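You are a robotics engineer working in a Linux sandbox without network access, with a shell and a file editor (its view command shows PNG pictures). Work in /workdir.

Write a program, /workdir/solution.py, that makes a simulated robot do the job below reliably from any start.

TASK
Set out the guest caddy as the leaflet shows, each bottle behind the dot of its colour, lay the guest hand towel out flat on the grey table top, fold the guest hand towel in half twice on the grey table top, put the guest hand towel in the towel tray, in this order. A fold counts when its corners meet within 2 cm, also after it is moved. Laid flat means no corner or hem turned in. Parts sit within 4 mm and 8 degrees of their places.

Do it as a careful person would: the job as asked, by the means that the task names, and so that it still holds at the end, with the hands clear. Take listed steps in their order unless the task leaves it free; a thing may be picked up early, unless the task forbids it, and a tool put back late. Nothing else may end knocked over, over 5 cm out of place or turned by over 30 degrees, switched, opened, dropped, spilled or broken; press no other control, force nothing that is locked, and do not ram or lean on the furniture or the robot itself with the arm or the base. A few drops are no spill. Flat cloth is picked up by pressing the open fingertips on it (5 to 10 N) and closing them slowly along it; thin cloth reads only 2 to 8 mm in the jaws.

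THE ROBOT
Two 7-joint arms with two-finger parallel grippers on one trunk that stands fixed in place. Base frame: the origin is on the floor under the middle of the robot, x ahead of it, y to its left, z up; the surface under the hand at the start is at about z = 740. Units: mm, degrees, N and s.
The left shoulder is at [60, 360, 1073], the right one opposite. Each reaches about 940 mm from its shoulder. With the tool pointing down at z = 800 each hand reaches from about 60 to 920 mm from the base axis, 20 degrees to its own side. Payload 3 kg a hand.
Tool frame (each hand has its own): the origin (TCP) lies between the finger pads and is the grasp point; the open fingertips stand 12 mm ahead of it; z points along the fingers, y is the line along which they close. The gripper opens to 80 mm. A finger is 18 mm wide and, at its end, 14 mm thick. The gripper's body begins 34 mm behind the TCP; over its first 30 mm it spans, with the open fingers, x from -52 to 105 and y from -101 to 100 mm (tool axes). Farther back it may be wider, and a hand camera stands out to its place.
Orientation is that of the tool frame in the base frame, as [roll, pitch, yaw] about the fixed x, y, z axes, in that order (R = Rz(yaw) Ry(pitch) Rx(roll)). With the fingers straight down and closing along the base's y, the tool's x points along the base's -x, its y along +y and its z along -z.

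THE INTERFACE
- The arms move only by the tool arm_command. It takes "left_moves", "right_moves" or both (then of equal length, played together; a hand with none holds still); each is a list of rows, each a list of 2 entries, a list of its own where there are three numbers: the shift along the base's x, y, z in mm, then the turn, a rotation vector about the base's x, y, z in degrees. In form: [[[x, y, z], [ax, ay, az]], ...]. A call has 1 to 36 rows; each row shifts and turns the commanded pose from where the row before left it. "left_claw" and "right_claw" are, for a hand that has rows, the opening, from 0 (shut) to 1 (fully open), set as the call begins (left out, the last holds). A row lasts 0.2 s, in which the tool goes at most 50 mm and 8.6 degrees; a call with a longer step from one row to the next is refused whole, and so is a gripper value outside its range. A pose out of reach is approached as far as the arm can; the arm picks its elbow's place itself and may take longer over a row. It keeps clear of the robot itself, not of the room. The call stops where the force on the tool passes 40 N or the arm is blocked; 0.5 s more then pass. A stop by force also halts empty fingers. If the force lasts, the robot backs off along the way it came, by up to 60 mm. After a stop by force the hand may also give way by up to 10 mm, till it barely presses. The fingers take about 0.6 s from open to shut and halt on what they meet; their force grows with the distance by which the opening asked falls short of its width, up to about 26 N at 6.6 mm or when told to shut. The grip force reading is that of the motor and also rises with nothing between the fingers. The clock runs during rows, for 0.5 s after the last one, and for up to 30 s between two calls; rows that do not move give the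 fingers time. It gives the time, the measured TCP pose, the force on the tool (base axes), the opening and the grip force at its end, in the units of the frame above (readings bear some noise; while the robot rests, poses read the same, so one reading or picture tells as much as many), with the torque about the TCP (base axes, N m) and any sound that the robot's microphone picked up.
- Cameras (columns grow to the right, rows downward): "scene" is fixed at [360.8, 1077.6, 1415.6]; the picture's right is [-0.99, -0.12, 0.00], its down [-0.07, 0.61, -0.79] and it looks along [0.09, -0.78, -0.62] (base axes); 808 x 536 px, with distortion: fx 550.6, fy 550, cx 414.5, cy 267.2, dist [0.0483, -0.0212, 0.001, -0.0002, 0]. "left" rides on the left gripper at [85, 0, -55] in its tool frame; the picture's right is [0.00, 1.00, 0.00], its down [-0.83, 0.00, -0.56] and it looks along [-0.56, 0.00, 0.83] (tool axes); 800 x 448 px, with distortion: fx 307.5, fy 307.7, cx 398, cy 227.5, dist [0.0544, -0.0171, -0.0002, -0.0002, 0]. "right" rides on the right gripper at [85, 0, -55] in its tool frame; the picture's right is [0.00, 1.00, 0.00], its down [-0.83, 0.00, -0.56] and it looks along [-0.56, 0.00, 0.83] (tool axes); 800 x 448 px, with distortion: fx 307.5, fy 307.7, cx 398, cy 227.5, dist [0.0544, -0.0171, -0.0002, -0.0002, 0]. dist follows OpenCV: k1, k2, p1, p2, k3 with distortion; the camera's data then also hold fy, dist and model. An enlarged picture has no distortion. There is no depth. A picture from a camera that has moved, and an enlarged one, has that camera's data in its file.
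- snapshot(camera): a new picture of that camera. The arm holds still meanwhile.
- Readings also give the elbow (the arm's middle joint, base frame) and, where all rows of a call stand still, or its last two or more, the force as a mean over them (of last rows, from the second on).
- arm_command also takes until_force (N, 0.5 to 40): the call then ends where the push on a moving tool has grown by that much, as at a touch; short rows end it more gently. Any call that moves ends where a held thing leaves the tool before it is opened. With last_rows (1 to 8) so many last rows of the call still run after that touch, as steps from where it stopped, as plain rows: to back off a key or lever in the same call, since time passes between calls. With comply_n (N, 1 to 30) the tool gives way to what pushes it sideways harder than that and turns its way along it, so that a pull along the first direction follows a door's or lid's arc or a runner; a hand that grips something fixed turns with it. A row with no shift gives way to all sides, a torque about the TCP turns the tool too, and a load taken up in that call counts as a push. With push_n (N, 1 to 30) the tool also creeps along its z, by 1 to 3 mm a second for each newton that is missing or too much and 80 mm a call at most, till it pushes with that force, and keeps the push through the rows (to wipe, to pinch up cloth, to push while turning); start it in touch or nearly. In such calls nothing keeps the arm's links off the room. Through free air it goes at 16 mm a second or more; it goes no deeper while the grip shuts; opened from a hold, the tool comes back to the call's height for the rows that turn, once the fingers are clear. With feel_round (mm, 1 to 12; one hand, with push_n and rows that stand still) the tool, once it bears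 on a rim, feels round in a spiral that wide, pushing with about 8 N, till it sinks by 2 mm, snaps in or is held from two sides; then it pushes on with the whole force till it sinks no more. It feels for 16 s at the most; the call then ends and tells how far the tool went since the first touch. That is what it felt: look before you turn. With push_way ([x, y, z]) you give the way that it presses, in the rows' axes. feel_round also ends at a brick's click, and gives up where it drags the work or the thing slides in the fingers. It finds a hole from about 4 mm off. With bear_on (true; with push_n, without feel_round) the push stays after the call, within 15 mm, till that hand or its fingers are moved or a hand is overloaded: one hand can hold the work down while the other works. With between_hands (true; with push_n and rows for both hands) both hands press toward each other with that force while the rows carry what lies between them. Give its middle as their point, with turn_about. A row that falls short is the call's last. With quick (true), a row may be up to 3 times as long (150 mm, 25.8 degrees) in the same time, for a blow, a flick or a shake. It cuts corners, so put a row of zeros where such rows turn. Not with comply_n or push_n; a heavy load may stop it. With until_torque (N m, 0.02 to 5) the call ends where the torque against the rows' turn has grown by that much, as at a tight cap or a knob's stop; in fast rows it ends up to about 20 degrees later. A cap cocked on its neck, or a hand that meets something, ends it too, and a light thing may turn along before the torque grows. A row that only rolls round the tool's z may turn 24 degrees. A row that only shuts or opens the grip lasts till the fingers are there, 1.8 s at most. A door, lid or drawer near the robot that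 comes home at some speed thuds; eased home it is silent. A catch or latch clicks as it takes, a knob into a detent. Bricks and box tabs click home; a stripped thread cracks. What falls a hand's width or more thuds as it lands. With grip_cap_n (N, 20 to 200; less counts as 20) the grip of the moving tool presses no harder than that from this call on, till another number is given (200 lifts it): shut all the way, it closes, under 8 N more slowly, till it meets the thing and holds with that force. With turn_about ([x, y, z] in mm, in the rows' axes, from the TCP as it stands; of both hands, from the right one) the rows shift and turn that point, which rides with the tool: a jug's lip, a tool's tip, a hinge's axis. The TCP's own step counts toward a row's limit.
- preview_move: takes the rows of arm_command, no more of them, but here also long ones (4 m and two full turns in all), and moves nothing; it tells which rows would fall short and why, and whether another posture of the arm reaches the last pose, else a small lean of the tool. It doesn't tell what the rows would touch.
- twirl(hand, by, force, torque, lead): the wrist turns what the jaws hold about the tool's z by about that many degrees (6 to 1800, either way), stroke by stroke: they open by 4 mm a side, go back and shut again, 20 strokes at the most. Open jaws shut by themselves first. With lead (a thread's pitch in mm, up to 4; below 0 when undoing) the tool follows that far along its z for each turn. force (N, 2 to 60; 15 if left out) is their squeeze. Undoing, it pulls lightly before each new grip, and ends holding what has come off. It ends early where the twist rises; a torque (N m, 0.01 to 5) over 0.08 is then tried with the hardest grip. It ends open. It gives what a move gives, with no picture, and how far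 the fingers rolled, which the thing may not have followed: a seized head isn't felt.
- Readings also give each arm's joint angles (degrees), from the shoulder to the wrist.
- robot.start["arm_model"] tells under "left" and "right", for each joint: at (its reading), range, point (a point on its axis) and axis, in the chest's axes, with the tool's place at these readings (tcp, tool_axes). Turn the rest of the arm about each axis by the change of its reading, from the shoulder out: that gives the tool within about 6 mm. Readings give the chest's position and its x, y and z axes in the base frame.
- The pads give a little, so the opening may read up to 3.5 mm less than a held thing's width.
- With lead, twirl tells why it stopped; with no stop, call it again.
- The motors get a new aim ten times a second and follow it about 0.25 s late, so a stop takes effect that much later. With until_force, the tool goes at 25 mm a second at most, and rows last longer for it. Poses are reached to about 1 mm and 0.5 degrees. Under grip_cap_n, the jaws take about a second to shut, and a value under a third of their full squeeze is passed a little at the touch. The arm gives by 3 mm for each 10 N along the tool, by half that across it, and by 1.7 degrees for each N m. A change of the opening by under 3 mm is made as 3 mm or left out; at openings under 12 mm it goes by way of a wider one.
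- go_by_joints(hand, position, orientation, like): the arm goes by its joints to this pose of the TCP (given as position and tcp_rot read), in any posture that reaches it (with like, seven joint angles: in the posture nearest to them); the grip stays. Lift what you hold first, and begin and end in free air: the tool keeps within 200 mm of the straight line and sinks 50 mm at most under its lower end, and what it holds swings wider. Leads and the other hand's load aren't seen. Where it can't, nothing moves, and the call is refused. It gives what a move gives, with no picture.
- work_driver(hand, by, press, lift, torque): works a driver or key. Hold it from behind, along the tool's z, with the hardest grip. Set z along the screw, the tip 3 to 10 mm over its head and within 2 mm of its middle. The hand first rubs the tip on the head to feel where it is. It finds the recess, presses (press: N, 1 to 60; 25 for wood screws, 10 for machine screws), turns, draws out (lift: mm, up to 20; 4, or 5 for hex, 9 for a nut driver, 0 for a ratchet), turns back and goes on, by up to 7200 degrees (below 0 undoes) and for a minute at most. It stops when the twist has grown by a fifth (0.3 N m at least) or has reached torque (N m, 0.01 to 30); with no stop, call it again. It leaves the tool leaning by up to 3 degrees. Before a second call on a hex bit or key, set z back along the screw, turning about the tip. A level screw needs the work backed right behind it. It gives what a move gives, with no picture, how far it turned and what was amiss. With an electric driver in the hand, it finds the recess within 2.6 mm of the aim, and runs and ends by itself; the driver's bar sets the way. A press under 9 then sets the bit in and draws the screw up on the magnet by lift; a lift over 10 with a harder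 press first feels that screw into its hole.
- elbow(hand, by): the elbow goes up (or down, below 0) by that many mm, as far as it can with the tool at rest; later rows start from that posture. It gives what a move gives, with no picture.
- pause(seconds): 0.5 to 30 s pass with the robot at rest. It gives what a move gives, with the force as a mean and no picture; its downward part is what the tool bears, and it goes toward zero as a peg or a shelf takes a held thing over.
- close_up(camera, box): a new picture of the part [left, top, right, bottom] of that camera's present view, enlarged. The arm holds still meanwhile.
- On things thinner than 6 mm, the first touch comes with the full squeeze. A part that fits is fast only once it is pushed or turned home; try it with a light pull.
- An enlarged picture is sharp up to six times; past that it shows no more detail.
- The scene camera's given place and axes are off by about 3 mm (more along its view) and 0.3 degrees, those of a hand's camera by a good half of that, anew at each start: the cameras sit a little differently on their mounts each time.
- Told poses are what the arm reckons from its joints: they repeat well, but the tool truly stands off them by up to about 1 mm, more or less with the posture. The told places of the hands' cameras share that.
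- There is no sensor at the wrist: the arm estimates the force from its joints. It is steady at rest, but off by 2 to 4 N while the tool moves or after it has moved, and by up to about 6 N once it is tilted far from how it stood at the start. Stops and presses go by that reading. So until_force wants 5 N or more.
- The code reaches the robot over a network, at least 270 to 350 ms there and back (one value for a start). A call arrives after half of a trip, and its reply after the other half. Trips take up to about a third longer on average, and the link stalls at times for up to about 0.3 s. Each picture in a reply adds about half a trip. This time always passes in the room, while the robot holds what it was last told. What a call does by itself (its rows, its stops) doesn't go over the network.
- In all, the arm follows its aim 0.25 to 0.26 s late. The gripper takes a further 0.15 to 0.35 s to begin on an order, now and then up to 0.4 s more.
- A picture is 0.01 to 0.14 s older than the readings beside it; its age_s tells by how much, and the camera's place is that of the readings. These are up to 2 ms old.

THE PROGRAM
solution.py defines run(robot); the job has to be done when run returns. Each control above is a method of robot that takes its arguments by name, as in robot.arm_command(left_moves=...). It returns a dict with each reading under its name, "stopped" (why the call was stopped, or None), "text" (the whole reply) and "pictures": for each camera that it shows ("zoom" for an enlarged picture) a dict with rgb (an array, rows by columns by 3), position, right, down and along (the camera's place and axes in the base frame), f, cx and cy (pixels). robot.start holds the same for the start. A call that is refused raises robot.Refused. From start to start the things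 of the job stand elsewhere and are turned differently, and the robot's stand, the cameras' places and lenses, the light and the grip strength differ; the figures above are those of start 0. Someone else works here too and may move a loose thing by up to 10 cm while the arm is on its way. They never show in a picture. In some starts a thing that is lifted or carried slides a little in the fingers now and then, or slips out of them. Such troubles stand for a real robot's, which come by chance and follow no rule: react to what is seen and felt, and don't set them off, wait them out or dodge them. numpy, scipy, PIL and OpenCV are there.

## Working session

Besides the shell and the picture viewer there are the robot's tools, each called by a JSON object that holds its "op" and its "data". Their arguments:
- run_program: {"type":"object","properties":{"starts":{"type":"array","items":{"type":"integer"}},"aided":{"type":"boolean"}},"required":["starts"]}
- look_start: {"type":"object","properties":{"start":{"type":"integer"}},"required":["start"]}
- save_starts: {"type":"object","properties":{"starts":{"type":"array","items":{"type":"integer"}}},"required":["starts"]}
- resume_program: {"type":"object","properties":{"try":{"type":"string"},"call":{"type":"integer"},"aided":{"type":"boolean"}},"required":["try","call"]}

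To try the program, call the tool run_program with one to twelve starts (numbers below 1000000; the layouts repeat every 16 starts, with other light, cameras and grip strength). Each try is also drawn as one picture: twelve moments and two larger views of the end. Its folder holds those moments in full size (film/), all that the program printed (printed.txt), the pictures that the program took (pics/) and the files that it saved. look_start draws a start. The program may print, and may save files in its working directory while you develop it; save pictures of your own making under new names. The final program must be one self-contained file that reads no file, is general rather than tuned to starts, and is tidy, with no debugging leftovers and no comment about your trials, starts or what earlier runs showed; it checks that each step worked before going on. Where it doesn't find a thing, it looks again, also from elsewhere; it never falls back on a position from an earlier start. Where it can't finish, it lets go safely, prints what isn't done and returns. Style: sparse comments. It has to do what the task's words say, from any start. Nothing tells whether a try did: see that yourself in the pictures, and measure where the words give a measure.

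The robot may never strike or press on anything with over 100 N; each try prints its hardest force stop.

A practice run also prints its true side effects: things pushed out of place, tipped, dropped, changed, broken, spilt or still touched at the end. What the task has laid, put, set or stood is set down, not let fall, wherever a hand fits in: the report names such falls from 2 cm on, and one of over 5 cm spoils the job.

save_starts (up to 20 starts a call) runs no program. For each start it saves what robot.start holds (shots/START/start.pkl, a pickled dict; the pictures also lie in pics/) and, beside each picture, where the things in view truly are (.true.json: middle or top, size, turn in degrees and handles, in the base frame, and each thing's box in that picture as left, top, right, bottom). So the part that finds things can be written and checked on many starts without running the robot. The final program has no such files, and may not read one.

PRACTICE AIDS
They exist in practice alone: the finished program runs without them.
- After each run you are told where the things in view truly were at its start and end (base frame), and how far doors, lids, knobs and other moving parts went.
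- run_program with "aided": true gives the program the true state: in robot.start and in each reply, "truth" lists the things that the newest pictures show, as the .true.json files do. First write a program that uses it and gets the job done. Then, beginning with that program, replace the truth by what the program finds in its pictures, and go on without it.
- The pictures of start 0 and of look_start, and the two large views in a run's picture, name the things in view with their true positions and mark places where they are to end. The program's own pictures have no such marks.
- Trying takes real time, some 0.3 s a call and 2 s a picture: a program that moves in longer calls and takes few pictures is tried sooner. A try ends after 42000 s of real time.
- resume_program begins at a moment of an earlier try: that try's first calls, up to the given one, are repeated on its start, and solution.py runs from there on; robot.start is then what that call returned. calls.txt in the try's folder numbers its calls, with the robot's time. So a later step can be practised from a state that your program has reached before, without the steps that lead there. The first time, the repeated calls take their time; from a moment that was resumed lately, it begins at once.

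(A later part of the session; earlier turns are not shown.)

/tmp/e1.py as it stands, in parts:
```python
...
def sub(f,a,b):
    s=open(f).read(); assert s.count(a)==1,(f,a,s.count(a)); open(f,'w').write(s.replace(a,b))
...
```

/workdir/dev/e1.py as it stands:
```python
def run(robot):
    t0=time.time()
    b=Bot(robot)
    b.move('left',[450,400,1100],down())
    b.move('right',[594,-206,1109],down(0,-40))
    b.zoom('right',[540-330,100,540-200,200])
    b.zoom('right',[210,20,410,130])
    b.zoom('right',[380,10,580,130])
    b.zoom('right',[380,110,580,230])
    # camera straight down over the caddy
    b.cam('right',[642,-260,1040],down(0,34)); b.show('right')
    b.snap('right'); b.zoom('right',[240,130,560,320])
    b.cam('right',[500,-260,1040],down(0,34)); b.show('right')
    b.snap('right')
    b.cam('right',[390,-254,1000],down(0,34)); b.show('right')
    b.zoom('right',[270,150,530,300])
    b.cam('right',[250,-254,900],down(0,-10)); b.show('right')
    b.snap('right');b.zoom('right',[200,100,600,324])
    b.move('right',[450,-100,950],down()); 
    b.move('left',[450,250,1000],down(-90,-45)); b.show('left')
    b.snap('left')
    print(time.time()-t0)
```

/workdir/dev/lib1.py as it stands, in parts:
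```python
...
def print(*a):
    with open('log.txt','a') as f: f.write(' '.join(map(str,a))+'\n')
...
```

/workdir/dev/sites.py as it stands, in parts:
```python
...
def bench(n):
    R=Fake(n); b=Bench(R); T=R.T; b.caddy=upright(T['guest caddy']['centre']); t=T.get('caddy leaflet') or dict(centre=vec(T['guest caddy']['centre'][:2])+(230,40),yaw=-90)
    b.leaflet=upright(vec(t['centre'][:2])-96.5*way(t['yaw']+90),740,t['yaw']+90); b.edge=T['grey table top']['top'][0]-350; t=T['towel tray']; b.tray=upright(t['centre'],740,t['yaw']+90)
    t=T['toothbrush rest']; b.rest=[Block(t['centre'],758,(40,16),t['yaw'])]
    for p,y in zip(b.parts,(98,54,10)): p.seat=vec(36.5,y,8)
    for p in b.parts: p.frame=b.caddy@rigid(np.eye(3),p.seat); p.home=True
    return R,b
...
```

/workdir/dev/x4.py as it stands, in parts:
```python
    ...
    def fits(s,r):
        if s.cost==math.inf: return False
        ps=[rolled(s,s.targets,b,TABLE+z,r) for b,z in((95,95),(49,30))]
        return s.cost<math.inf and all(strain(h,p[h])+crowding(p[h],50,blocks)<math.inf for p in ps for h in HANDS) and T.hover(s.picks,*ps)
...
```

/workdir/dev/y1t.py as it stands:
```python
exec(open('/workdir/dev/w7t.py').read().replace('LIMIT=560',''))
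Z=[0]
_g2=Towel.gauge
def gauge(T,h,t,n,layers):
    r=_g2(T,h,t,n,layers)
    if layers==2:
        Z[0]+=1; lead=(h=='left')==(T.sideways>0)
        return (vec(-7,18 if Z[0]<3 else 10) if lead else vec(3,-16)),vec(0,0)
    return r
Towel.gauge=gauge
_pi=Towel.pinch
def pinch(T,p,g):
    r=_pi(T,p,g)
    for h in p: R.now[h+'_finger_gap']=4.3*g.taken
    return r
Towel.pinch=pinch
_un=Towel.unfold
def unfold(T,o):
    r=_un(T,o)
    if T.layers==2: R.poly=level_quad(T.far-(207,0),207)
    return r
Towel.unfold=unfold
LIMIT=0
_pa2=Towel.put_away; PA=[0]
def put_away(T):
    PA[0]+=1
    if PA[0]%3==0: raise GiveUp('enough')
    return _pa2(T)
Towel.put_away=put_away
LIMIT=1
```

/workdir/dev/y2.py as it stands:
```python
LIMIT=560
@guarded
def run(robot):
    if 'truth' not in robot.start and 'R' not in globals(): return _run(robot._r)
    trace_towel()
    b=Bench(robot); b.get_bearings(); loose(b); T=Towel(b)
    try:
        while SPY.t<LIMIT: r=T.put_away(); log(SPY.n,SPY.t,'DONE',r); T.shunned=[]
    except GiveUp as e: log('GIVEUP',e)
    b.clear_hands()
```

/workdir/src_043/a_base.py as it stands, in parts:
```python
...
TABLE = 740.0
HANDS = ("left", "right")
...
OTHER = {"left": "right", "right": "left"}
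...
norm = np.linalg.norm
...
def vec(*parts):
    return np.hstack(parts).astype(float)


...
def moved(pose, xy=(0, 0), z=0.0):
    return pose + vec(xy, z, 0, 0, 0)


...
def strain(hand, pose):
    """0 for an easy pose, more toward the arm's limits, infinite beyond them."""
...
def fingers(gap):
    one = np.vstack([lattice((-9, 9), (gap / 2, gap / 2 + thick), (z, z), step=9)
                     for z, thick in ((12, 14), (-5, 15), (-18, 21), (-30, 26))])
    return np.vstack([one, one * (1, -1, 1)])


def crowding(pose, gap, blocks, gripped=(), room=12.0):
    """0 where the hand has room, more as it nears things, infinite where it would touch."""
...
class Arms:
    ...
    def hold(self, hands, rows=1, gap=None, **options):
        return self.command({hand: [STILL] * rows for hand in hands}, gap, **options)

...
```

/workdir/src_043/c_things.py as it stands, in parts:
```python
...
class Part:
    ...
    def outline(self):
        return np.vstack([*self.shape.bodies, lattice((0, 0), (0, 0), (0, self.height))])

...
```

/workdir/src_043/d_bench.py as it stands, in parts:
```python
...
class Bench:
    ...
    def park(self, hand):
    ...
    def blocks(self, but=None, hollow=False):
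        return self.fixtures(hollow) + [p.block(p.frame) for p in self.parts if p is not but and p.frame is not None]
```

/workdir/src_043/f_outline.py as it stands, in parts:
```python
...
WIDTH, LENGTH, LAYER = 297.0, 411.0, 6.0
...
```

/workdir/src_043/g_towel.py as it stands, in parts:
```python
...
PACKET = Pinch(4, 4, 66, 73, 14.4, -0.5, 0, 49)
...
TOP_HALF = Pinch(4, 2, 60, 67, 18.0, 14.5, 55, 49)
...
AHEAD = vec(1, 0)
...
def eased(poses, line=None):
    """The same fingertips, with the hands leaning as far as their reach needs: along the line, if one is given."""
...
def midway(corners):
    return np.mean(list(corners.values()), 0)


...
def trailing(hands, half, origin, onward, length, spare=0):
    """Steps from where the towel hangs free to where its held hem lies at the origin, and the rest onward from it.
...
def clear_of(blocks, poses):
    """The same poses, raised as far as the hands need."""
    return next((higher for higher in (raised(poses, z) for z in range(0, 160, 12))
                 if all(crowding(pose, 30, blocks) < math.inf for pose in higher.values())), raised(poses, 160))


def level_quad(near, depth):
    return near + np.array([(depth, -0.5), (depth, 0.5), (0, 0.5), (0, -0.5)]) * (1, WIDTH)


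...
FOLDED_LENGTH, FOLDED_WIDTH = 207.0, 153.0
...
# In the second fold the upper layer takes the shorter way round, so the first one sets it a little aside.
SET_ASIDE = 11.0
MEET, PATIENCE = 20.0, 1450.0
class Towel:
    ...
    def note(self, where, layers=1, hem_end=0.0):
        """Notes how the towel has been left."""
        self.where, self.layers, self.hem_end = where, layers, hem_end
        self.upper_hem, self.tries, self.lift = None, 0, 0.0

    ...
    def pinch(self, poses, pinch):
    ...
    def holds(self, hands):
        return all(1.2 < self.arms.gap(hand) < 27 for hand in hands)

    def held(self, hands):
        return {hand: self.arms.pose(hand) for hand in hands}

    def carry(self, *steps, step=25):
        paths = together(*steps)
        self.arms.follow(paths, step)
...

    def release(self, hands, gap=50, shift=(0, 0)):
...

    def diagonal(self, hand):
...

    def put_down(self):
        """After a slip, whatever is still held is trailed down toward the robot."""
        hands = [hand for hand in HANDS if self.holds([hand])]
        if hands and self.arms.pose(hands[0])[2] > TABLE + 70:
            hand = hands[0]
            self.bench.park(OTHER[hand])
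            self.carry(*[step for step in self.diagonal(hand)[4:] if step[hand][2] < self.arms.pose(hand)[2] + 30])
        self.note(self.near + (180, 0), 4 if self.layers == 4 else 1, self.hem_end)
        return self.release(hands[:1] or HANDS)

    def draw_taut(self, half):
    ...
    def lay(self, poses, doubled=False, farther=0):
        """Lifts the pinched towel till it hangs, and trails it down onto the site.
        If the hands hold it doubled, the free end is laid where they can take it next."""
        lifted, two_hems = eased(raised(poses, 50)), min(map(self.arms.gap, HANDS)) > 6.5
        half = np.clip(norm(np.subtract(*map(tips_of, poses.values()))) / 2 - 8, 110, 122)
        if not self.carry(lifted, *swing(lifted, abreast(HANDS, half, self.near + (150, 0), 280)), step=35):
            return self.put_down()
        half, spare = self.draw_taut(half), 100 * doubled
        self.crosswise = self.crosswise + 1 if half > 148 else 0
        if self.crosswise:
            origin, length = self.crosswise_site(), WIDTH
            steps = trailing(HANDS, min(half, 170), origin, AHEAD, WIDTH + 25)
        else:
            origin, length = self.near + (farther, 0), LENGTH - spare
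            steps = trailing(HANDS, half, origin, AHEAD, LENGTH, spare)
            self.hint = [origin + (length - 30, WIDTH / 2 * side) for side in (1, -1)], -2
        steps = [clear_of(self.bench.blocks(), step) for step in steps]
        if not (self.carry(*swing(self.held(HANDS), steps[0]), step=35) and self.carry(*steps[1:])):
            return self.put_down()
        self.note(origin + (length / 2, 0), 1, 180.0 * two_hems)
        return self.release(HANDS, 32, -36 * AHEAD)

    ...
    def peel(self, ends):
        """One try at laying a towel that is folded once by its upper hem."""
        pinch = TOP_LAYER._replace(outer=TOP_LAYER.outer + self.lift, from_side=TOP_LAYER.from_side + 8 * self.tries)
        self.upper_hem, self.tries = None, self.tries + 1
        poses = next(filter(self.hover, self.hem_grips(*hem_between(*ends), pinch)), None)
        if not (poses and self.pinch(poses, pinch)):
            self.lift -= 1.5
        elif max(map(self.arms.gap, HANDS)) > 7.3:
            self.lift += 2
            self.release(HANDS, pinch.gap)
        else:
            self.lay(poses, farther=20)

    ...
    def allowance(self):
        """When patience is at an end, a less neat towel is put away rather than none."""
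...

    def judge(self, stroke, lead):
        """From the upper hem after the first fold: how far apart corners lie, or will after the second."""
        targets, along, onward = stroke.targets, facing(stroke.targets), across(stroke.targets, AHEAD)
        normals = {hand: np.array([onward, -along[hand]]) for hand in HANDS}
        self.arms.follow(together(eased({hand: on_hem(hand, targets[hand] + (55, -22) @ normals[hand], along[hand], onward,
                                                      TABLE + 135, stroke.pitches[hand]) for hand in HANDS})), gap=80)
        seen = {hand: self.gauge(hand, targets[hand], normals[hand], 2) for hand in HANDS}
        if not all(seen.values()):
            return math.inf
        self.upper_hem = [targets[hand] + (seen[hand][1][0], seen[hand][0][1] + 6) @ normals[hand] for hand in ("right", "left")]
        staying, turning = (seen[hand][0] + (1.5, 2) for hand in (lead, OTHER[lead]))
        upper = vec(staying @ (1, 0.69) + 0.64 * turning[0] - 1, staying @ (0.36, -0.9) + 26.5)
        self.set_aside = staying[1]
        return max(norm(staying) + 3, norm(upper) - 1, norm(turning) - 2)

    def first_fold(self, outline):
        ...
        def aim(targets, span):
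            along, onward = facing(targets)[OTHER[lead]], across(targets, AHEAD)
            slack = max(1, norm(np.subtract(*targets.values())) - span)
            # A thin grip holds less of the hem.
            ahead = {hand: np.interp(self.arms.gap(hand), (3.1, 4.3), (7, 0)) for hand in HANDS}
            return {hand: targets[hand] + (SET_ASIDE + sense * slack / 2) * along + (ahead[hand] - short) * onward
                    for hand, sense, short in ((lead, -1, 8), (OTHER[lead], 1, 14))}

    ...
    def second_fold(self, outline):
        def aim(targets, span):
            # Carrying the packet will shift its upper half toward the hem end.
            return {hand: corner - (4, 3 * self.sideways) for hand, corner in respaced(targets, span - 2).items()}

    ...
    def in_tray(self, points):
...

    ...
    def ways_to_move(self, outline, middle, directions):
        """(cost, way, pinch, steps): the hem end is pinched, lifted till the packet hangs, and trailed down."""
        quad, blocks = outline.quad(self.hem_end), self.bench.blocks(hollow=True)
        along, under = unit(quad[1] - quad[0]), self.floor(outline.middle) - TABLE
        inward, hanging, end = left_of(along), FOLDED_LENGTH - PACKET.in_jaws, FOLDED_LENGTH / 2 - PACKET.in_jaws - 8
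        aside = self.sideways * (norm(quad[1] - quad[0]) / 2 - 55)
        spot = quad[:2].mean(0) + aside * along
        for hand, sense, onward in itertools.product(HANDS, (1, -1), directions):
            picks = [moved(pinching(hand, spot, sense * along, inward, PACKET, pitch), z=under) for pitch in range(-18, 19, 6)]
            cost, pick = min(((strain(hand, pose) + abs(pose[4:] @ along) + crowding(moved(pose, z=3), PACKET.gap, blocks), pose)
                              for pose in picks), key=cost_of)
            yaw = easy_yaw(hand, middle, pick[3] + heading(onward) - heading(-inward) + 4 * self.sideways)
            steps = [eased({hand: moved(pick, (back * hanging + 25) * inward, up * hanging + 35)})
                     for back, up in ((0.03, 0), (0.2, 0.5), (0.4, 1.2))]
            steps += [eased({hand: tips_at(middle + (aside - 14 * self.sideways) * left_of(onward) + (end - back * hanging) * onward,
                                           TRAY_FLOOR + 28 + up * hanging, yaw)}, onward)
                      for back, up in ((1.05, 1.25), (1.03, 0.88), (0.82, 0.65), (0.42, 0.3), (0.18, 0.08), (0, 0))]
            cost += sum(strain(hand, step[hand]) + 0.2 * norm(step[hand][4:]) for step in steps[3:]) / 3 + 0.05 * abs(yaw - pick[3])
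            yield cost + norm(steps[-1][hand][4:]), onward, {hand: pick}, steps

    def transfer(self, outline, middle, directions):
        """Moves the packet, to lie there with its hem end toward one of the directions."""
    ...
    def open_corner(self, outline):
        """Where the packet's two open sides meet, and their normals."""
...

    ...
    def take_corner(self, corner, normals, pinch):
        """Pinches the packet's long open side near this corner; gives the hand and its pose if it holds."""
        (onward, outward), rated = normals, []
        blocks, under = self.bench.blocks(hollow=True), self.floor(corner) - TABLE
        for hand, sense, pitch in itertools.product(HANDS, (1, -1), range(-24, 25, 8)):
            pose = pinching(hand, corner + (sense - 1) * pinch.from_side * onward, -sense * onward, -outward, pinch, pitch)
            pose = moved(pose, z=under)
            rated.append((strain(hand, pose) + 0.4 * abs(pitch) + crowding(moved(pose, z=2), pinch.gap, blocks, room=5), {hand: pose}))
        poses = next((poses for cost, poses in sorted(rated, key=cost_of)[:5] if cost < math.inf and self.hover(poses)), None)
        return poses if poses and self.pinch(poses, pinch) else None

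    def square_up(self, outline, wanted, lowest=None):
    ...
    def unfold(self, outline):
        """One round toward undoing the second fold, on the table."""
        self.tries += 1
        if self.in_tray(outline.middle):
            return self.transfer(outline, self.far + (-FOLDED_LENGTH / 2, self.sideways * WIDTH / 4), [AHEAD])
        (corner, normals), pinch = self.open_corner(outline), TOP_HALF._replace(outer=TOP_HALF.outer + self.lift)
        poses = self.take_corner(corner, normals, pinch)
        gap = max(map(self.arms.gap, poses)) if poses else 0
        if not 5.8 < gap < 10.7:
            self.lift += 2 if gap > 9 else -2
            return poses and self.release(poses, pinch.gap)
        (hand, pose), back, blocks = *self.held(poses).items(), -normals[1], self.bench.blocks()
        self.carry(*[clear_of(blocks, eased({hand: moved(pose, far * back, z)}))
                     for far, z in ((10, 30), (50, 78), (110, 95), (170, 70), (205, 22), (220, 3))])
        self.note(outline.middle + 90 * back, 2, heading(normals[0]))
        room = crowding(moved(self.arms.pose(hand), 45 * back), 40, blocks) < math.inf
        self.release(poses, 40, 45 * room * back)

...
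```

```bash
cd /workdir; cat > /tmp/r2.py <<'E'
exec(open('/workdir/dev/reg43.py').read().split("X=np.c_")[0])
for n,r in zip(names,A):
    if n[:3]>='038': print(n, 'stay',r[:2].astype(int),'turn',r[2:4].astype(int),'| L2',r[4:6].astype(int),'L3',r[6:8].astype(int),'L4',r[8:10].astype(int),'| 34',(r[6:8]-r[8:10]).astype(int))
E
python /tmp/r2.py
```

```text
65 ['030', '031', '034', '037', '038', '040', '041', '042', '043']
038_start150 stay [ 7 -3] turn [ 9 -2] | L2 [-8 20] L3 [-24  23] L4 [-13  21] | 34 [-11   2]
038_start151 stay [-25   1] turn [-30   1] | L2 [29 21] L3 [29  9] L4 [-1  8] | 34 [30  1]
038_start154 stay [ 5 -2] turn [8 1] | L2 [-14  21] L3 [-25  15] L4 [-19  18] | 34 [-6 -3]
040_start161 stay [-8 12] turn [10 24] | L2 [-7 13] L3 [ 5 14] L4 [-14  10] | 34 [19  4]
040_start176 stay [-10  10] turn [-2 15] | L2 [-8 11] L3 [-7 17] L4 [-7  0] | 34 [ 0 17]
040_start178 stay [-17  13] turn [-7 20] | L2 [-15  14] L3 [-7  3] L4 [-5 -2] | 34 [-2  5]
040_start179 stay [-12   7] turn [ 6 15] | L2 [-13   7] L3 [0 9] L4 [-3 -6] | 34 [ 3 15]
040_start182 stay [-9 11] turn [21 20] | L2 [-7 13] L3 [ 1 27] L4 [-26  17] | 34 [27 10]
040_start183 stay [-2  6] turn [15 18] | L2 [-1  6] L3 [ 1 15] L4 [-18  -3] | 34 [19 18]
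040_start185 stay [0 6] turn [-2  7] | L2 [1 6] L3 [ 0 17] L4 [-3 -6] | 34 [ 3 23]
040_start186 stay [-1  7] turn [-10   8] | L2 [0 6] L3 [-9 12] L4 [-3 -3] | 34 [-6 15]
040_start187 stay [2 2] turn [ 2 10] | L2 [2 3] L3 [ 0 15] L4 [-4 -8] | 34 [ 4 23]
040_start188 stay [0 6] turn [ 7 15] | L2 [0 7] L3 [ 6 13] L4 [ -2 -11] | 34 [ 8 24]
040_start190 stay [-2 10] turn [13 10] | L2 [-2 10] L3 [-5 21] L4 [-20   2] | 34 [15 19]
041_start193 stay [-2 12] turn [ 8 21] | L2 [-2 12] L3 [ 5 15] L4 [-2 -3] | 34 [ 7 18]
041_start194 stay [ 0 13] turn [16 24] | L2 [ 1 13] L3 [-4 21] L4 [-18   1] | 34 [14 20]
041_start202 stay [-1 11] turn [ 6 19] | L2 [-1 12] L3 [-2 17] L4 [-8  1] | 34 [ 6 16]
041_start203 stay [-7 18] turn [26 26] | L2 [-6 18] L3 [ 8 20] L4 [-21  25] | 34 [29 -5]
041_start206 stay [-8 14] turn [ 7 17] | L2 [-8 14] L3 [-1 21] L4 [-18   5] | 34 [17 16]
041_start207 stay [-2  7] turn [ 7 19] | L2 [0 6] L3 [-8 16] L4 [-13  -4] | 34 [ 5 20]
042_start210 stay [-2  7] turn [-3 17] | L2 [-2 10] L3 [-10  18] L4 [-4 -1] | 34 [-6 19]
042_start211 stay [-10  11] turn [2 7] | L2 [-9 11] L3 [-9 15] L4 [-10   1] | 34 [ 1 14]
042_start214 stay [-8 10] turn [ 6 16] | L2 [-8 11] L3 [-7 18] L4 [-10   2] | 34 [ 3 16]
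042_start215 stay [-1  9] turn [16 22] | L2 [-2 10] L3 [10 13] L4 [-10   5] | 34 [20  8]
042_start217 stay [-6 10] turn [15 22] | L2 [-6 10] L3 [-1  7] L4 [-20   6] | 34 [19  1]
042_start218 stay [-4 11] turn [ 5 18] | L2 [-3 12] L3 [-3 12] L4 [-9 -1] | 34 [ 6 13]
042_start220 stay [-5 11] turn [11 17] | L2 [-4 11] L3 [-8 17] L4 [-20   5] | 34 [12 12]
042_start224 stay [-7 12] turn [11 25] | L2 [-6 15] L3 [-1  3] L4 [-16  -1] | 34 [15  4]
043_start225 stay [-4 10] turn [-4 16] | L2 [-3 11] L3 [-7 16] L4 [-7 -1] | 34 [ 0 17]
043_start226 stay [1 9] turn [-3 14] | L2 [ 2 10] L3 [-7 24] L4 [-6  3] | 34 [-1 21]
043_start230 stay [-6  5] turn [16 19] | L2 [-3  6] L3 [11  1] L4 [ -6 -10] | 34 [17 11]
043_start231 stay [-6 12] turn [ 4 19] | L2 [-6 12] L3 [-11  17] L4 [-12   4] | 34 [ 1 13]
043_start234 stay [-6 12] turn [ 9 12] | L2 [-5 11] L3 [-1 22] L4 [-5  3] | 34 [ 4 19]
043_start234 stay [-3 11] turn [ 7 15] | L2 [-3 10] L3 [-2 16] L4 [-5 -5] | 34 [ 3 21]
043_start235 stay [-14   8] turn [ 8 16] | L2 [-15   9] L3 [-5 10] L4 [-9 -7] | 34 [ 4 17]
043_start236 stay [ 0 10] turn [-3 11] | L2 [ 1 10] L3 [-9 21] L4 [-5  1] | 34 [-4 20]
043_start238 stay [-10  14] turn [ 0 11] | L2 [-11  14] L3 [-15  26] L4 [-16   7] | 34 [ 1 19]
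043_start240 stay [-2 10] turn [-8 18] | L2 [-2 10] L3 [-10  22] L4 [-8  3] | 34 [-2 19]
043_start240 stay [-1 10] turn [ 2 13] | L2 [-1 10] L3 [-2 19] L4 [-5  2] | 34 [ 3 17]
043_start241 stay [0 6] turn [-4 13] | L2 [1 6] L3 [-7 13] L4 [-3 -6] | 34 [-4 19]
043_start241 stay [-6 12] turn [ 2 19] | L2 [-6 12] L3 [-2  6] L4 [-9 -2] | 34 [7 8]
```

```bash
cd /workdir; cat > /tmp/e44.py <<'E'
exec(open('/tmp/e1.py').read().split("g='/workdir")[0])
g='/workdir/src/g_towel.py'
# a
sub(g,'''        hands = [hand for hand in HANDS if self.holds([hand])]
        if hands and self.arms.pose(hands[0])[2] > TABLE + 70:
            hand = hands[0]
            self.bench.park(OTHER[hand])
            self.carry(*[step for step in self.diagonal(hand)[4:] if step[hand][2] < self.arms.pose(hand)[2] + 30])
        self.note(self.near + (180, 0), 4 if self.layers == 4 else 1, self.hem_end)
        return self.release(hands[:1] or HANDS)
''','''        self.arms.hold(HANDS, 3)
        poses = self.held(hand for hand in HANDS if self.holds([hand]))
        if poses and midway(poses)[2] > TABLE + 70:
            if len(poses) == 1:
                (hand, pose), = poses.items()
                self.bench.park(OTHER[hand])
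                steps = [step for step in self.diagonal(hand)[4:] if step[hand][2] < pose[2] + 30]
            else:
                shift = self.near + (150, 0) - midway(poses)[:2]
                steps = [eased({hand: moved(pose, shift, TABLE + 40 - pose[2]) for hand, pose in poses.items()})]
            self.carry(*[clear_of(self.bench.blocks(), step) for step in steps])
        self.note(self.near + (180, 0), 4 if self.layers == 4 else 1, self.hem_end)
        return self.release(poses or HANDS)
''')
# b
sub(g,'''def level_quad(near, depth):''','''def pinch_room(pose, pinch, blocks, room=12.0):
    """The crowding of a pinch, which must not get a wall between its fingers."""
    return max(crowding(moved(pose, z=3), gap, blocks, room=room) for gap in (pinch.gap, pinch.gap - 22))


def level_quad(near, depth):''')
sub(g,'''            cost, pick = min(((strain(hand, pose) + abs(pose[4:] @ along) + crowding(moved(pose, z=3), PACKET.gap, blocks), pose)
                              for pose in picks), key=cost_of)
''','''            cost, pick = min(((strain(hand, pose) + abs(pose[4:] @ along) + pinch_room(pose, PACKET, blocks), pose)
                              for pose in picks), key=cost_of)
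''')
sub(g,'''        """Pinches the packet's long open side near this corner; gives the hand and its pose if it holds."""''',
'''        """Pinches the packet's long open side near this corner. Gives the hand's pose, False for a miss, None if no hand fits."""''')
sub(g,'''crowding(moved(pose, z=2), pinch.gap, blocks, room=5), {hand: pose}))''','''pinch_room(pose, pinch, blocks, 5), {hand: pose}))''')
sub(g,'''        return poses if poses and self.pinch(poses, pinch) else None
''','''        return poses and self.pinch(poses, pinch) and poses
''')
sub(g,'''        self.tries += 1
        if self.in_tray(outline.middle):
            return self.transfer(outline, self.far + (-FOLDED_LENGTH / 2, self.sideways * WIDTH / 4), [AHEAD])
        (corner, normals), pinch = self.open_corner(outline), TOP_HALF._replace(outer=TOP_HALF.outer + self.lift)
        poses = self.take_corner(corner, normals, pinch)
''','''        (corner, normals), pinch = self.open_corner(outline), TOP_HALF._replace(outer=TOP_HALF.outer + self.lift)
        tries = self.tries = self.tries + 1
        poses = None if self.in_tray(outline.middle) else self.take_corner(corner, normals, pinch)
        if poses is None:
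            self.transfer(outline, self.far + (-FOLDED_LENGTH / 2, self.sideways * (WIDTH / 4 - 20 * min(tries, 2))), [AHEAD])
            self.tries = tries
            return
''')
# c
sub(g,"SET_ASIDE = 11.0","SET_ASIDE = 13.0")
sub(g,"((lead, -1, 8), (OTHER[lead], 1, 14))","((lead, -1, 6), (OTHER[lead], 1, 15))")
sub(g,'''        upper = vec(staying @ (1, 0.69) + 0.64 * turning[0] - 1, staying @ (0.36, -0.9) + 26.5)
''','''        upper = vec(0.2 * staying[0] + 0.75 * turning[0], 21 - 0.4 * staying[1])
''')
sub(g,"norm(upper) - 1, norm(turning) - 2)","norm(upper), norm(turning) - 2)")
sub(g,"corner - (4, 3 * self.sideways) for","corner - (4, (self.set_aside - 7) * self.sideways) for")
# e
sub(g,"TOP_LAYER.from_side + 8 * self.tries","TOP_LAYER.from_side + 5 * self.tries")
sub(g,"/ 2 - 8, 110, 122)","/ 2 - 8, 100, 122)")
sub(g,'''            origin, length = self.near + (farther, 0), LENGTH - spare
''','''            hanging = trailing(HANDS, half, self.near + (farther, 0), AHEAD, LENGTH)[0]
            reached = all(strain(hand, pose) < math.inf for hand, pose in hanging.items())
            origin, length = self.near + (farther * reached, 0), LENGTH - spare
''')
sub(g,"self.lay(poses, farther=20)","self.lay(poses, farther=15)")
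E
python /tmp/e44.py; grep -n "def square_up" -A26 src/g_towel.py; grep -h "INSP" runs/04[0-3]_start*/log.txt | cut -c1-170
```

```text
707:    def square_up(self, outline, wanted, lowest=None):
708-        """How far apart the four corners lie, if need be after a tug at the top one. The lowest can't be seen."""
709-        lift, tugs, overhang = 0.0, 0, 0.0
710-        for tries in range(4):
711-            seen = outline.is_rectangle(*SHAPES[2], self.hem_end) and self.inspect(outline)
712-            if not seen:
713-                return math.inf
714-            corner, beyond, normals = seen
715-            if lowest is not None and not tries:
716-                overhang = norm(corner + beyond - lowest) - 5
717-            apart = max(norm(beyond) - 1, overhang)
718-            useful = overhang < wanted and apart < 2 * MEET and (not tugs or apart >= self.allowance() and normals[0] @ beyond > 8)
719-            if apart < wanted or not useful or tugs == 2 or tries == 3:
720-                return apart
721-            poses = self.take_corner(corner, normals, TOP_CORNER._replace(outer=TOP_CORNER.outer + lift))
722-            single = poses and max(map(self.arms.gap, poses)) < 7.5
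723-            lift += 0 if single else 2.5 if poses else -2
724-            if single:
725-                tugs += 1
726-                (hand, pose), shift = *self.held(poses).items(), (0.7, 0.8) * (normals @ beyond) @ normals
727-                self.carry(*[{hand: moved(pose, share * shift, z)} for share, z in ((0, 8), (1, 8), (1, 4))], step=4)
728-            if poses:
729-                self.release(poses, TOP_CORNER.gap + 6)
730-            outline = self.look(4)
731-
732-    def unfold(self, outline):
733-        """One round toward undoing the second fold, on the table."""
85 194.2 INSP table [21, 7] [[-7, 13, 6], [5, 14, 7], [-14, 10, 29]] 19 [207, 153, 209, 144] low [11, 17] [-3, -2]
110 248.0 INSP tray [32, 8] [[-13, 15, 13], [5, 9, 11], [-27, 8, 34]] 31 [209, 150, 202, 152]
122 244.3 INSP table [7, 20] [[-8, 11, 7], [-7, 17, 18], [-7, 0, 26]] 18 [213, 161, 204, 139] low [-1, 14] [0, 3]
88 196.3 INSP table [5, 20] [[-15, 14, 7], [-7, 3, 13], [-5, -2, 28]] 21 [208, 153, 204, 145] low [-6, 18] [4, -3]
114 249.5 INSP tray [6, 19] [[-1, 9, 15], [16, -5, 17], [10, -11, 29]] 23 [213, 153, 207, 151]
89 211.1 INSP table [7, 17] [[-13, 7, 8], [0, 9, 14], [-3, -6, 28]] 16 [208, 155, 208, 150] low [-2, 13] [4, -3]
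114 260.6 INSP tray [3, 19] [[2, 7, 14], [18, 2, 17], [15, -14, 26]] 25 [209, 154, 212, 153]
89 199.8 INSP table [26, 11] [[-7, 13, 8], [1, 27, 12], [-26, 17, 22]] 31 [206, 157, 202, 154] low [10, 29] [-8, 2]
114 249.2 INSP tray [24, 4] [[-3, 13, 12], [10, 22, 12], [-14, 21, 23]] 25 [209, 155, 206, 150]
88 207.8 INSP table [21, 20] [[-1, 6, 8], [1, 15, 19], [-18, -3, 30]] 26 [204, 160, 205, 144] low [5, 12] [-3, 5]
113 258.9 INSP tray [17, 22] [[0, 10, 14], [-1, 15, 25], [-18, -5, 35]] 26 [207, 156, 208, 144]
86 191.3 INSP table [5, 23] [[1, 6, 8], [0, 17, 17], [-3, -6, 33]] 23 [208, 159, 207, 148] low [-4, 12] [6, 6]
111 243.4 INSP tray [18, 16] [[1, 10, 13], [3, 21, 19], [-15, 8, 30]] 22 [208, 154, 203, 152]
87 194.4 INSP table [4, 15] [[0, 6, 8], [-9, 12, 21], [-3, -3, 32]] 16 [208, 152, 208, 147] low [-3, 14] [3, -1]
111 242.7 INSP tray [2, 21] [[-1, -1, 15], [-6, 14, 21], [2, -8, 28]] 23 [213, 155, 207, 149]
87 196.6 INSP table [6, 23] [[2, 3, 8], [0, 15, 12], [-4, -8, 31]] 23 [209, 157, 204, 143] low [-1, 10] [3, 5]
111 246.4 INSP tray [8, 20] [[3, -2, 14], [-4, 14, 14], [-5, -3, 28]] 17 [209, 152, 205, 145]
91 216.0 INSP table [9, 26] [[0, 7, 8], [6, 13, 16], [-2, -11, 32]] 25 [206, 158, 207, 142] low [2, 12] [5, 1]
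115 265.7 INSP tray [2, 25] [[3, 3, 14], [19, 6, 13], [19, -20, 30]] 28 [207, 157, 213, 151]
96 213.6 INSP table [18, 20] [[-2, 10, 9], [-5, 21, 15], [-20, 2, 30]] 24 [208, 158, 203, 145] low [-3, 14] [-1, 7]
122 265.5 INSP tray [7, 22] [[2, 14, 15], [-4, 22, 20], [-6, 1, 32]] 22 [206, 162, 207, 152]
305 574.4 INSP table [12, 18] [[-2, 12, 7], [5, 15, 11], [-2, -3, 30]] 19 [204, 157, 206, 145] low [5, 21] [4, -4]
321 610.5 INSP table [8, 19] [[-3, 12, 7], [4, 13, 11], [0, -4, 31]] 17 [204, 157, 208, 145]
346 663.4 INSP tray [3, 19] [[-12, 12, 14], [2, 11, 14], [5, -8, 25]] 26 [214, 153, 205, 151]
350 700.6 INSP table [18, 23] [[1, 13, 7], [-4, 21, 18], [-18, 1, 29]] 24 [206, 162, 207, 144] low [1, 19] [-1, 3]
366 735.8 INSP table [6, 22] [[1, 13, 7], [-4, 20, 18], [-5, -1, 23]] 21 [205, 160, 209, 147]
370 741.8 INSP table [6, 22] [[1, 13, 7], [-4, 20, 18], [-5, -1, 23]] 21 [215, 169, 217, 154]
448 935.9 INSP table [3, 68] [[-3, 5, 18], [-19, 34, 9], [-24, -86, 34]] 120 [185, 162, 204, 151] low [1, 31] [-9, -3]
452 942.0 INSP table [57, 17] [[-3, 5, 18], [-19, 34, 9], [-24, -86, 34]] 120 [197, 170, 213, 156]
425 849.0 INSP table [9, 17] [[-1, 12, 7], [-2, 17, 16], [-8, 1, 31]] 17 [205, 160, 206, 145] low [-1, 20] [0, -1]
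441 877.6 INSP table [6, 18] [[-2, 12, 8], [-3, 16, 16], [-4, -1, 32]] 17 [205, 158, 207, 145]
466 931.1 INSP tray [3, 18] [[8, 6, 14], [10, 6, 19], [12, -13, 26]] 19 [216, 151, 208, 149]
292 561.9 INSP table [33, -1] [[-6, 18, 3], [8, 20, 7], [-21, 25, 20]] 33 [214, 155, 205, 148] low [17, 14] [-7, -8]
308 589.6 INSP table [6, 8] [[-6, 18, 3], [9, 20, 7], [5, 13, 17]] 22 [214, 155, 206, 148]
337 665.4 INSP tray [1, 10] [[-13, 22, 9], [3, 20, 11], [4, 12, 23]] 25 [210, 157, 209, 151]
308 634.4 INSP table [16, 18] [[-8, 14, 8], [-1, 21, 14], [-18, 5, 30]] 23 [207, 160, 203, 145] low [6, 16] [-7, 5]
324 662.3 INSP table [4, 22] [[-7, 14, 8], [-1, 21, 14], [-3, -1, 21]] 22 [208, 159, 208, 144]
328 670.0 INSP table [4, 22] [[-7, 14, 8], [-1, 21, 14], [-3, -1, 21]] 22 [217, 167, 218, 150]
413 878.1 INSP table [16, 22] [[0, 6, 8], [-8, 16, 13], [-13, -4, 24]] 21 [204, 160, 205, 144] low [-1, 17] [1, 0]
429 913.7 INSP table [8, 14] [[-1, 7, 8], [-8, 16, 12], [-6, 4, 24]] 18 [205, 156, 205, 145]
454 965.8 INSP tray [8, 15] [[-6, 12, 15], [-8, 16, 20], [-7, 3, 27]] 18 [205, 158, 206, 150]
96 201.5 INSP table [7, 22] [[-2, 10, 8], [-10, 18, 19], [-4, -1, 30]] 21 [207, 165, 210, 146] low [-2, 18] [2, 2]
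112 227.7 INSP table [5, 17] [[-1, 11, 8], [-10, 19, 19], [-2, 5, 31]] 21 [207, 162, 210, 148]
137 274.5 INSP tray [1, 17] [[-5, 10, 14], [-7, 15, 25], [7, -3, 25]] 22 [210, 158, 208, 154]
88 201.0 INSP table [10, 18] [[-9, 11, 9], [-9, 15, 15], [-10, 1, 29]] 17 [207, 159, 204, 146] low [2, 11] [-4, 5]
104 228.4 INSP table [8, 17] [[-9, 11, 9], [-9, 15, 15], [-8, 1, 28]] 17 [207, 158, 203, 149]
128 276.6 INSP tray [2, 17] [[-5, 11, 15], [-9, 15, 21], [-2, -2, 28]] 17 [210, 160, 210, 149]
114 234.8 INSP table [8, 19] [[-8, 11, 8], [-7, 18, 15], [-10, 2, 27]] 19 [207, 161, 203, 147] low [5, 21] [-7, -1]
130 262.6 INSP table [6, 19] [[-8, 10, 8], [-9, 17, 15], [-8, 1, 28]] 19 [206, 159, 205, 146]
156 313.6 INSP tray [1, 20] [[6, 8, 15], [6, 10, 21], [5, -9, 27]] 19 [208, 154, 208, 146]
113 246.4 INSP table [23, 11] [[-2, 10, 8], [10, 13, 22], [-10, 5, 27]] 22 [207, 157, 213, 148] low [11, 7] [0, 8]
129 274.3 INSP table [10, 16] [[-2, 9, 8], [11, 14, 17], [2, -1, 32]] 18 [206, 158, 212, 149]
153 322.7 INSP tray [4, 15] [[-5, 6, 13], [10, 11, 12], [8, -4, 31]] 17 [210, 153, 209, 152]
108 216.0 INSP table [20, 9] [[-6, 10, 9], [-1, 7, 13], [-20, 6, 27]] 21 [207, 151, 202, 144] low [8, 6] [-8, 6]
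123 242.4 INSP table [21, 22] [[-2, 10, 8], [-5, 5, 15], [-22, -3, 36]] 24 [206, 153, 207, 144]
138 266.5 INSP table [17, 30] [[-1, 11, 8], [-9, -1, 14], [-20, -12, 43]] 30 [207, 155, 207, 144]
153 292.4 INSP table [19, 24] [[0, 10, 9], [0, -4, 13], [-20, -4, 24]] 24 [207, 155, 207, 144]
95 209.4 INSP table [10, 17] [[-3, 12, 8], [-3, 12, 17], [-9, -1, 31]] 14 [203, 156, 205, 145] low [1, 14] [-1, -1]
111 237.9 INSP table [5, 13] [[-3, 11, 8], [-2, 12, 16], [-6, 0, 21]] 13 [204, 156, 207, 146]
136 287.8 INSP tray [5, 18] [[-1, 11, 14], [11, 9, 18], [8, -7, 27]] 21 [210, 153, 206, 150]
85 196.6 INSP table [20, 17] [[-4, 11, 9], [-8, 17, 19], [-20, 5, 31]] 21 [204, 160, 207, 144] low [1, 15] [-1, 4]
101 223.6 INSP table [9, 19] [[-5, 11, 9], [-10, 17, 18], [-12, 2, 27]] 20 [205, 157, 210, 148]
126 272.6 INSP tray [3, 17] [[0, 7, 15], [-1, 11, 23], [-5, -4, 30]] 15 [211, 154, 204, 152]
177 401.5 INSP table [15, 16] [[-6, 15, 7], [-1, 3, 19], [-16, -1, 36]] 19 [210, 152, 206, 143] low [7, 11] [-6, 5]
193 431.2 INSP table [5, 17] [[-6, 15, 8], [-1, 3, 17], [-6, -2, 25]] 17 [210, 152, 207, 144]
218 483.8 INSP tray [4, 14] [[-11, 16, 16], [9, -2, 16], [6, -6, 24]] 28 [214, 155, 206, 150]
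145 331.4 INSP table [7, 20] [[-3, 11, 7], [-7, 16, 14], [-7, -1, 30]] 17 [204, 160, 206, 144] low [-4, 15] [3, 2]
161 360.3 INSP table [5, 21] [[-3, 10, 7], [-7, 16, 13], [-7, -4, 28]] 20 [205, 158, 209, 146]
83 185.7 INSP table [8, 24] [[2, 10, 8], [-7, 24, 14], [-6, 3, 32]] 25 [210, 164, 208, 147] low [-1, 20] [2, 5]
99 214.6 INSP table [2, 18] [[1, 9, 8], [-9, 23, 13], [-1, 5, 22]] 25 [210, 162, 207, 148]
124 264.4 INSP tray [-7, 23] [[-1, 7, 14], [-9, 22, 20], [7, -3, 22]] 29 [211, 163, 205, 153]
140 293.9 INSP tray [-3, 21] [[-1, 7, 14], [-8, 21, 20], [2, -1, 25]] 24 [211, 161, 204, 155]
243 544.4 INSP table [15, 19] [[-3, 6, 9], [11, 1, 12], [-6, -10, 27]] 20 [208, 150, 211, 149] low [7, 7] [2, -1]
116 269.2 INSP table [12, 17] [[-6, 12, 9], [-11, 17, 31], [-12, 4, 30]] 20 [207, 159, 209, 147] low [4, 14] [-6, 5]
120 274.3 INSP table [11, 17] [[-6, 12, 9], [-11, 17, 31], [-12, 4, 30]] 20 [206, 159, 208, 145]
124 279.6 INSP table [11, 18] [[-6, 12, 9], [-11, 17, 31], [-12, 4, 30]] 20 [207, 159, 209, 146]
128 284.7 INSP table [12, 18] [[-6, 12, 9], [-11, 17, 31], [-12, 4, 30]] 20 [207, 159, 208, 146]
100 224.4 INSP table [7, 21] [[-5, 11, 7], [-1, 22, 13], [-5, 3, 25]] 22 [208, 162, 203, 145] low [-2, 20] [1, 4]
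116 253.3 INSP table [3, 23] [[-6, 10, 7], [-2, 20, 13], [-3, 0, 26]] 20 [208, 163, 207, 145]
260 550.3 INSP table [5, 24] [[-3, 10, 6], [-2, 16, 12], [-5, -5, 31]] 21 [207, 162, 206, 146] low [-4, 16] [4, 0]
175 395.8 INSP table [9, 18] [[-15, 9, 9], [-5, 10, 16], [-9, -7, 23]] 17 [204, 155, 206, 146] low [-3, 12] [2, 1]
191 422.8 INSP table [5, 24] [[-15, 8, 9], [-5, 9, 16], [-4, -15, 28]] 25 [208, 155, 206, 147]
136 313.5 INSP table [7, 24] [[1, 10, 8], [-9, 21, 18], [-5, 1, 28]] 23 [207, 164, 211, 143] low [-1, 19] [2, 5]
152 342.7 INSP table [1, 27] [[0, 10, 8], [-10, 20, 17], [1, -5, 20]] 27 [205, 163, 207, 149]
221 474.7 INSP table [-3, 33] [[-12, 24, 47], [-24, 30, 46], [-1, 12, 68]] 38 [204, 146, 215, 142]
242 547.2 INSP table [11, 21] [[-11, 14, 8], [-15, 26, 15], [-16, 7, 30]] 30 [209, 162, 206, 149] low [2, 22] [-8, 6]
90 207.2 INSP table [8, 22] [[-2, 10, 7], [-10, 22, 13], [-8, 3, 26]] 24 [209, 164, 206, 145] low [-1, 20] [0, 3]
106 234.3 INSP table [2, 23] [[-1, 10, 8], [-8, 19, 12], [-3, -2, 22]] 22 [209, 159, 209, 147]
196 426.5 INSP table [7, 21] [[-1, 10, 8], [-2, 19, 14], [-5, 2, 31]] 19 [208, 159, 206, 147] low [-3, 13] [2, 7]
212 454.0 INSP table [2, 19] [[-1, 10, 8], [-1, 19, 13], [-2, 0, 21]] 19 [208, 159, 208, 149]
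236 506.1 INSP tray [16, 16] [[6, 7, 13], [4, 18, 18], [-10, 5, 28]] 19 [208, 157, 201, 152]
252 534.6 INSP tray [4, 16] [[6, 7, 13], [4, 18, 18], [2, 2, 28]] 18 [208, 157, 209, 154]
84 182.9 INSP table [5, 20] [[1, 6, 9], [-7, 13, 13], [-3, -6, 27]] 19 [206, 156, 207, 146] low [-4, 14] [5, -1]
100 210.1 INSP table [3, 21] [[0, 6, 9], [-9, 13, 13], [-2, -7, 28]] 21 [206, 156, 209, 148]
188 392.6 INSP table [9, 15] [[-6, 12, 7], [-2, 6, 14], [-9, -2, 31]] 14 [208, 152, 203, 146] low [1, 14] [-2, 0]
213 445.4 INSP tray [8, 14] [[-17, 12, 14], [0, 0, 17], [-9, -2, 28]] 21 [216, 152, 201, 151]
```

```bash
cd /workdir; cat > /tmp/e45.py <<'E'
exec(open('/tmp/e1.py').read().split("g='/workdir")[0])
g='/workdir/src/g_towel.py'
sub(g,'''            apart = max(norm(beyond) - 1, overhang)
            useful = overhang < wanted and apart < 2 * MEET and (not tugs or apart >= self.allowance() and normals[0] @ beyond > 8)
''','''            short, inward = normals @ beyond - (0, 0.5 if self.in_tray(corner) else 2)
            apart = max(short, math.hypot(0.75 * short, inward), overhang)
            useful = overhang < wanted and apart < 2 * MEET and (short > 10 or not tugs and apart >= self.allowance())
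''')
E
python /tmp/e45.py; cd dev; timeout 550 python faketowel.py w0.py,w8.py,y2.py,y1t.py 1 -v 2>&1 | tail -50 | cut -c1-200
```

```text
181 0.0 pinch -> True  L4/4 d66 gap[11] [([19.4, 5.9], 0)] pitch[0] at[[770, 372]] 
BAD ['transfer', 'transfer', 'carry'] left [ 740.3  377.8  775.5 -100.1   -9.7    1.7] 633 -57
186 0.0 transfer -> True   
186 0.0 unfold -> None   
188 0.0 look a0.24 [197, 146, 197, 146] [[623, -7, 743], [623, 144, 743], [417, 144, 743], [417, -7, 743]] 1 750
   hems 02:5.9 20:5.9 31:6.0 13:6.0
197 0.0 pinch -> True  L4/2 d60 gap[11] [([16.6, 13.5], 0)] pitch[0] at[[563, 116]] 
200 0.0 unfold -> None   
203 0.0 look a0.48 [203, 290, 202, 290] [[624, -134, 743], [624, 162, 743], [417, 162, 743], [417, -134, 743]] 1 750
   hems 01:1.7 23:1.8 -1:5.1 -3:5.1
212 0.0 pinch -> True  L2/1 d48 gap[11, 11] [([7.5, 8.1], 0), ([8.4, 9.0], 0)] pitch[0, 6] at[[600, -105], [600, 131]] 
   lay sure
215 0.0 draw_taut 109.14 -> 188.00   
222 0.0 look a1.01 [414, 300, 412, 300] [[835, -134, 743], [835, 162, 743], [424, 162, 743], [424, -134, 743]] 1 750
222 0.0 is_flat -> True   
233 0.0 pinch -> True  L1/1 d34 gap[11, 11] [([2.2, 0.0], 0), ([2.2, 0.0], 0)] pitch[0, 0] at[[437, 142], [437, -115]] 
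239  sight 25 [[1, -1], [1, -1]] jaw [[], []] [4.3, 4.3]
244  gauge l 2 ([-7, 10], [0, 0]) truth low..top [[-3, 3, 3]]
244  gauge r 2 ([3, -16], [0, 0]) truth low..top [[3, 1, 3]]
244 0.0 judge -> 16.36   
244 0.0 ERR1 1 [-207, 0, 0] [-207, 0, 0]
247 0.0 look a0.48 [202, 290, 203, 290] [[624, -134, 743], [624, 162, 743], [417, 162, 743], [417, -134, 743]] 1 750
259 0.0 pinch -> True  L2/2 d56 gap[11, 11] [([9.6, 3.7], 0), ([6.9, 0.8], 0)] pitch[24, 6] at[[426, -112], [611, -110]] 
265  sight 25 [[3, 1], [-1, 0]] jaw [[], []] [8.6, 8.6]
272 0.0 look a0.23 [198, 143, 198, 143] [[624, 14, 743], [624, 162, 743], [417, 162, 743], [417, 14, 743]] 1 750
273  gauge l 4 ([-2, -22], [1, 1]) truth low..top [[6, 3, 3]]
273 0.0 INSP table [3, 23] [[-207, 0, 3], [-207, -148, 3], [0, -148, 3]] 255 [198, 143, 198, 143] low [-9, 13] [4, -15]
282 0.0 pinch -> True  L4/1 d44 gap[11] [([16.8, 17.9], 0)] pitch[0] at[[596, 119]] 
287 0.0 look a0.23 [198, 143, 198, 143] [[624, 14, 743], [624, 162, 743], [417, 162, 743], [417, 14, 743]] 1 750
288  gauge l 4 ([-2, -14], [1, 1]) truth low..top [[6, 3, 3]]
288 0.0 INSP table [3, 15] [[-207, 0, 3], [-207, -148, 3], [0, -148, 3]] 255 [198, 143, 198, 143]
288 0.0 ERR2 True 13.2 [[-207, 0, 3], [-207, -148, 3], [0, -148, 3]] 255
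290 0.0 look a0.23 [198, 143, 198, 143] [[624, 14, 743], [624, 162, 743], [417, 162, 743], [417, 14, 743]] 1 750
292 0.0 look a0.23 [198, 143, 198, 143] [[624, 14, 743], [624, 162, 743], [417, 162, 743], [417, 14, 743]] 1 750
301 0.0 pinch -> True  L4/4 d66 gap[11] [([13.4, -0.1], 0)] pitch[0] at[[590, 105]] 
BAD ['transfer', 'transfer', 'carry'] left [748.3 361.5 786.  -96.    0.    0. ] 606 -51
306 0.0 transfer -> True   
308 0.0 look a0.23 [197, 146, 197, 147] [[790, 274, 743], [816, 423, 743], [613, 459, 743], [587, 310, 743]] 1 750
309  gauge l 4 ([-2, -22], [1, 1]) truth low..top [[9, 4, 3]]
309 0.0 INSP tray [3, 23] [[-206, 0, 3], [-206, -152, 3], [0, -152, 3]] 256 [197, 146, 197, 147]
BAD ['take_corner', 'pinch', 'pinch'] left [777.9 385.  786.2 -10.2   0.2   1.1] 635 33
318 0.0 pinch -> True  L4/1 d44 gap[11] [([22.8, 23.9], 0)] pitch[0] at[[778, 385]] 
BAD ['square_up', 'square_up', 'carry'] left [773.7 361.9 782.6 -10.2   0.2   1.1] 631 35
323 0.0 look a0.23 [197, 146, 197, 147] [[790, 274, 743], [816, 423, 743], [613, 459, 743], [587, 310, 743]] 1 750
324  gauge l 4 ([-2, -14], [1, 1]) truth low..top [[10, 4, 3]]
324 0.0 INSP tray [3, 15] [[-206, 0, 3], [-206, -152, 3], [0, -152, 3]] 256 [197, 146, 197, 147]
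324 0.0 TRAY True 14.7 [[-206, 0, 3], [-206, -152, 3], [0, -152, 3]] 256
324 0.0 DONE True
GIVEUP enough
  t 994
```

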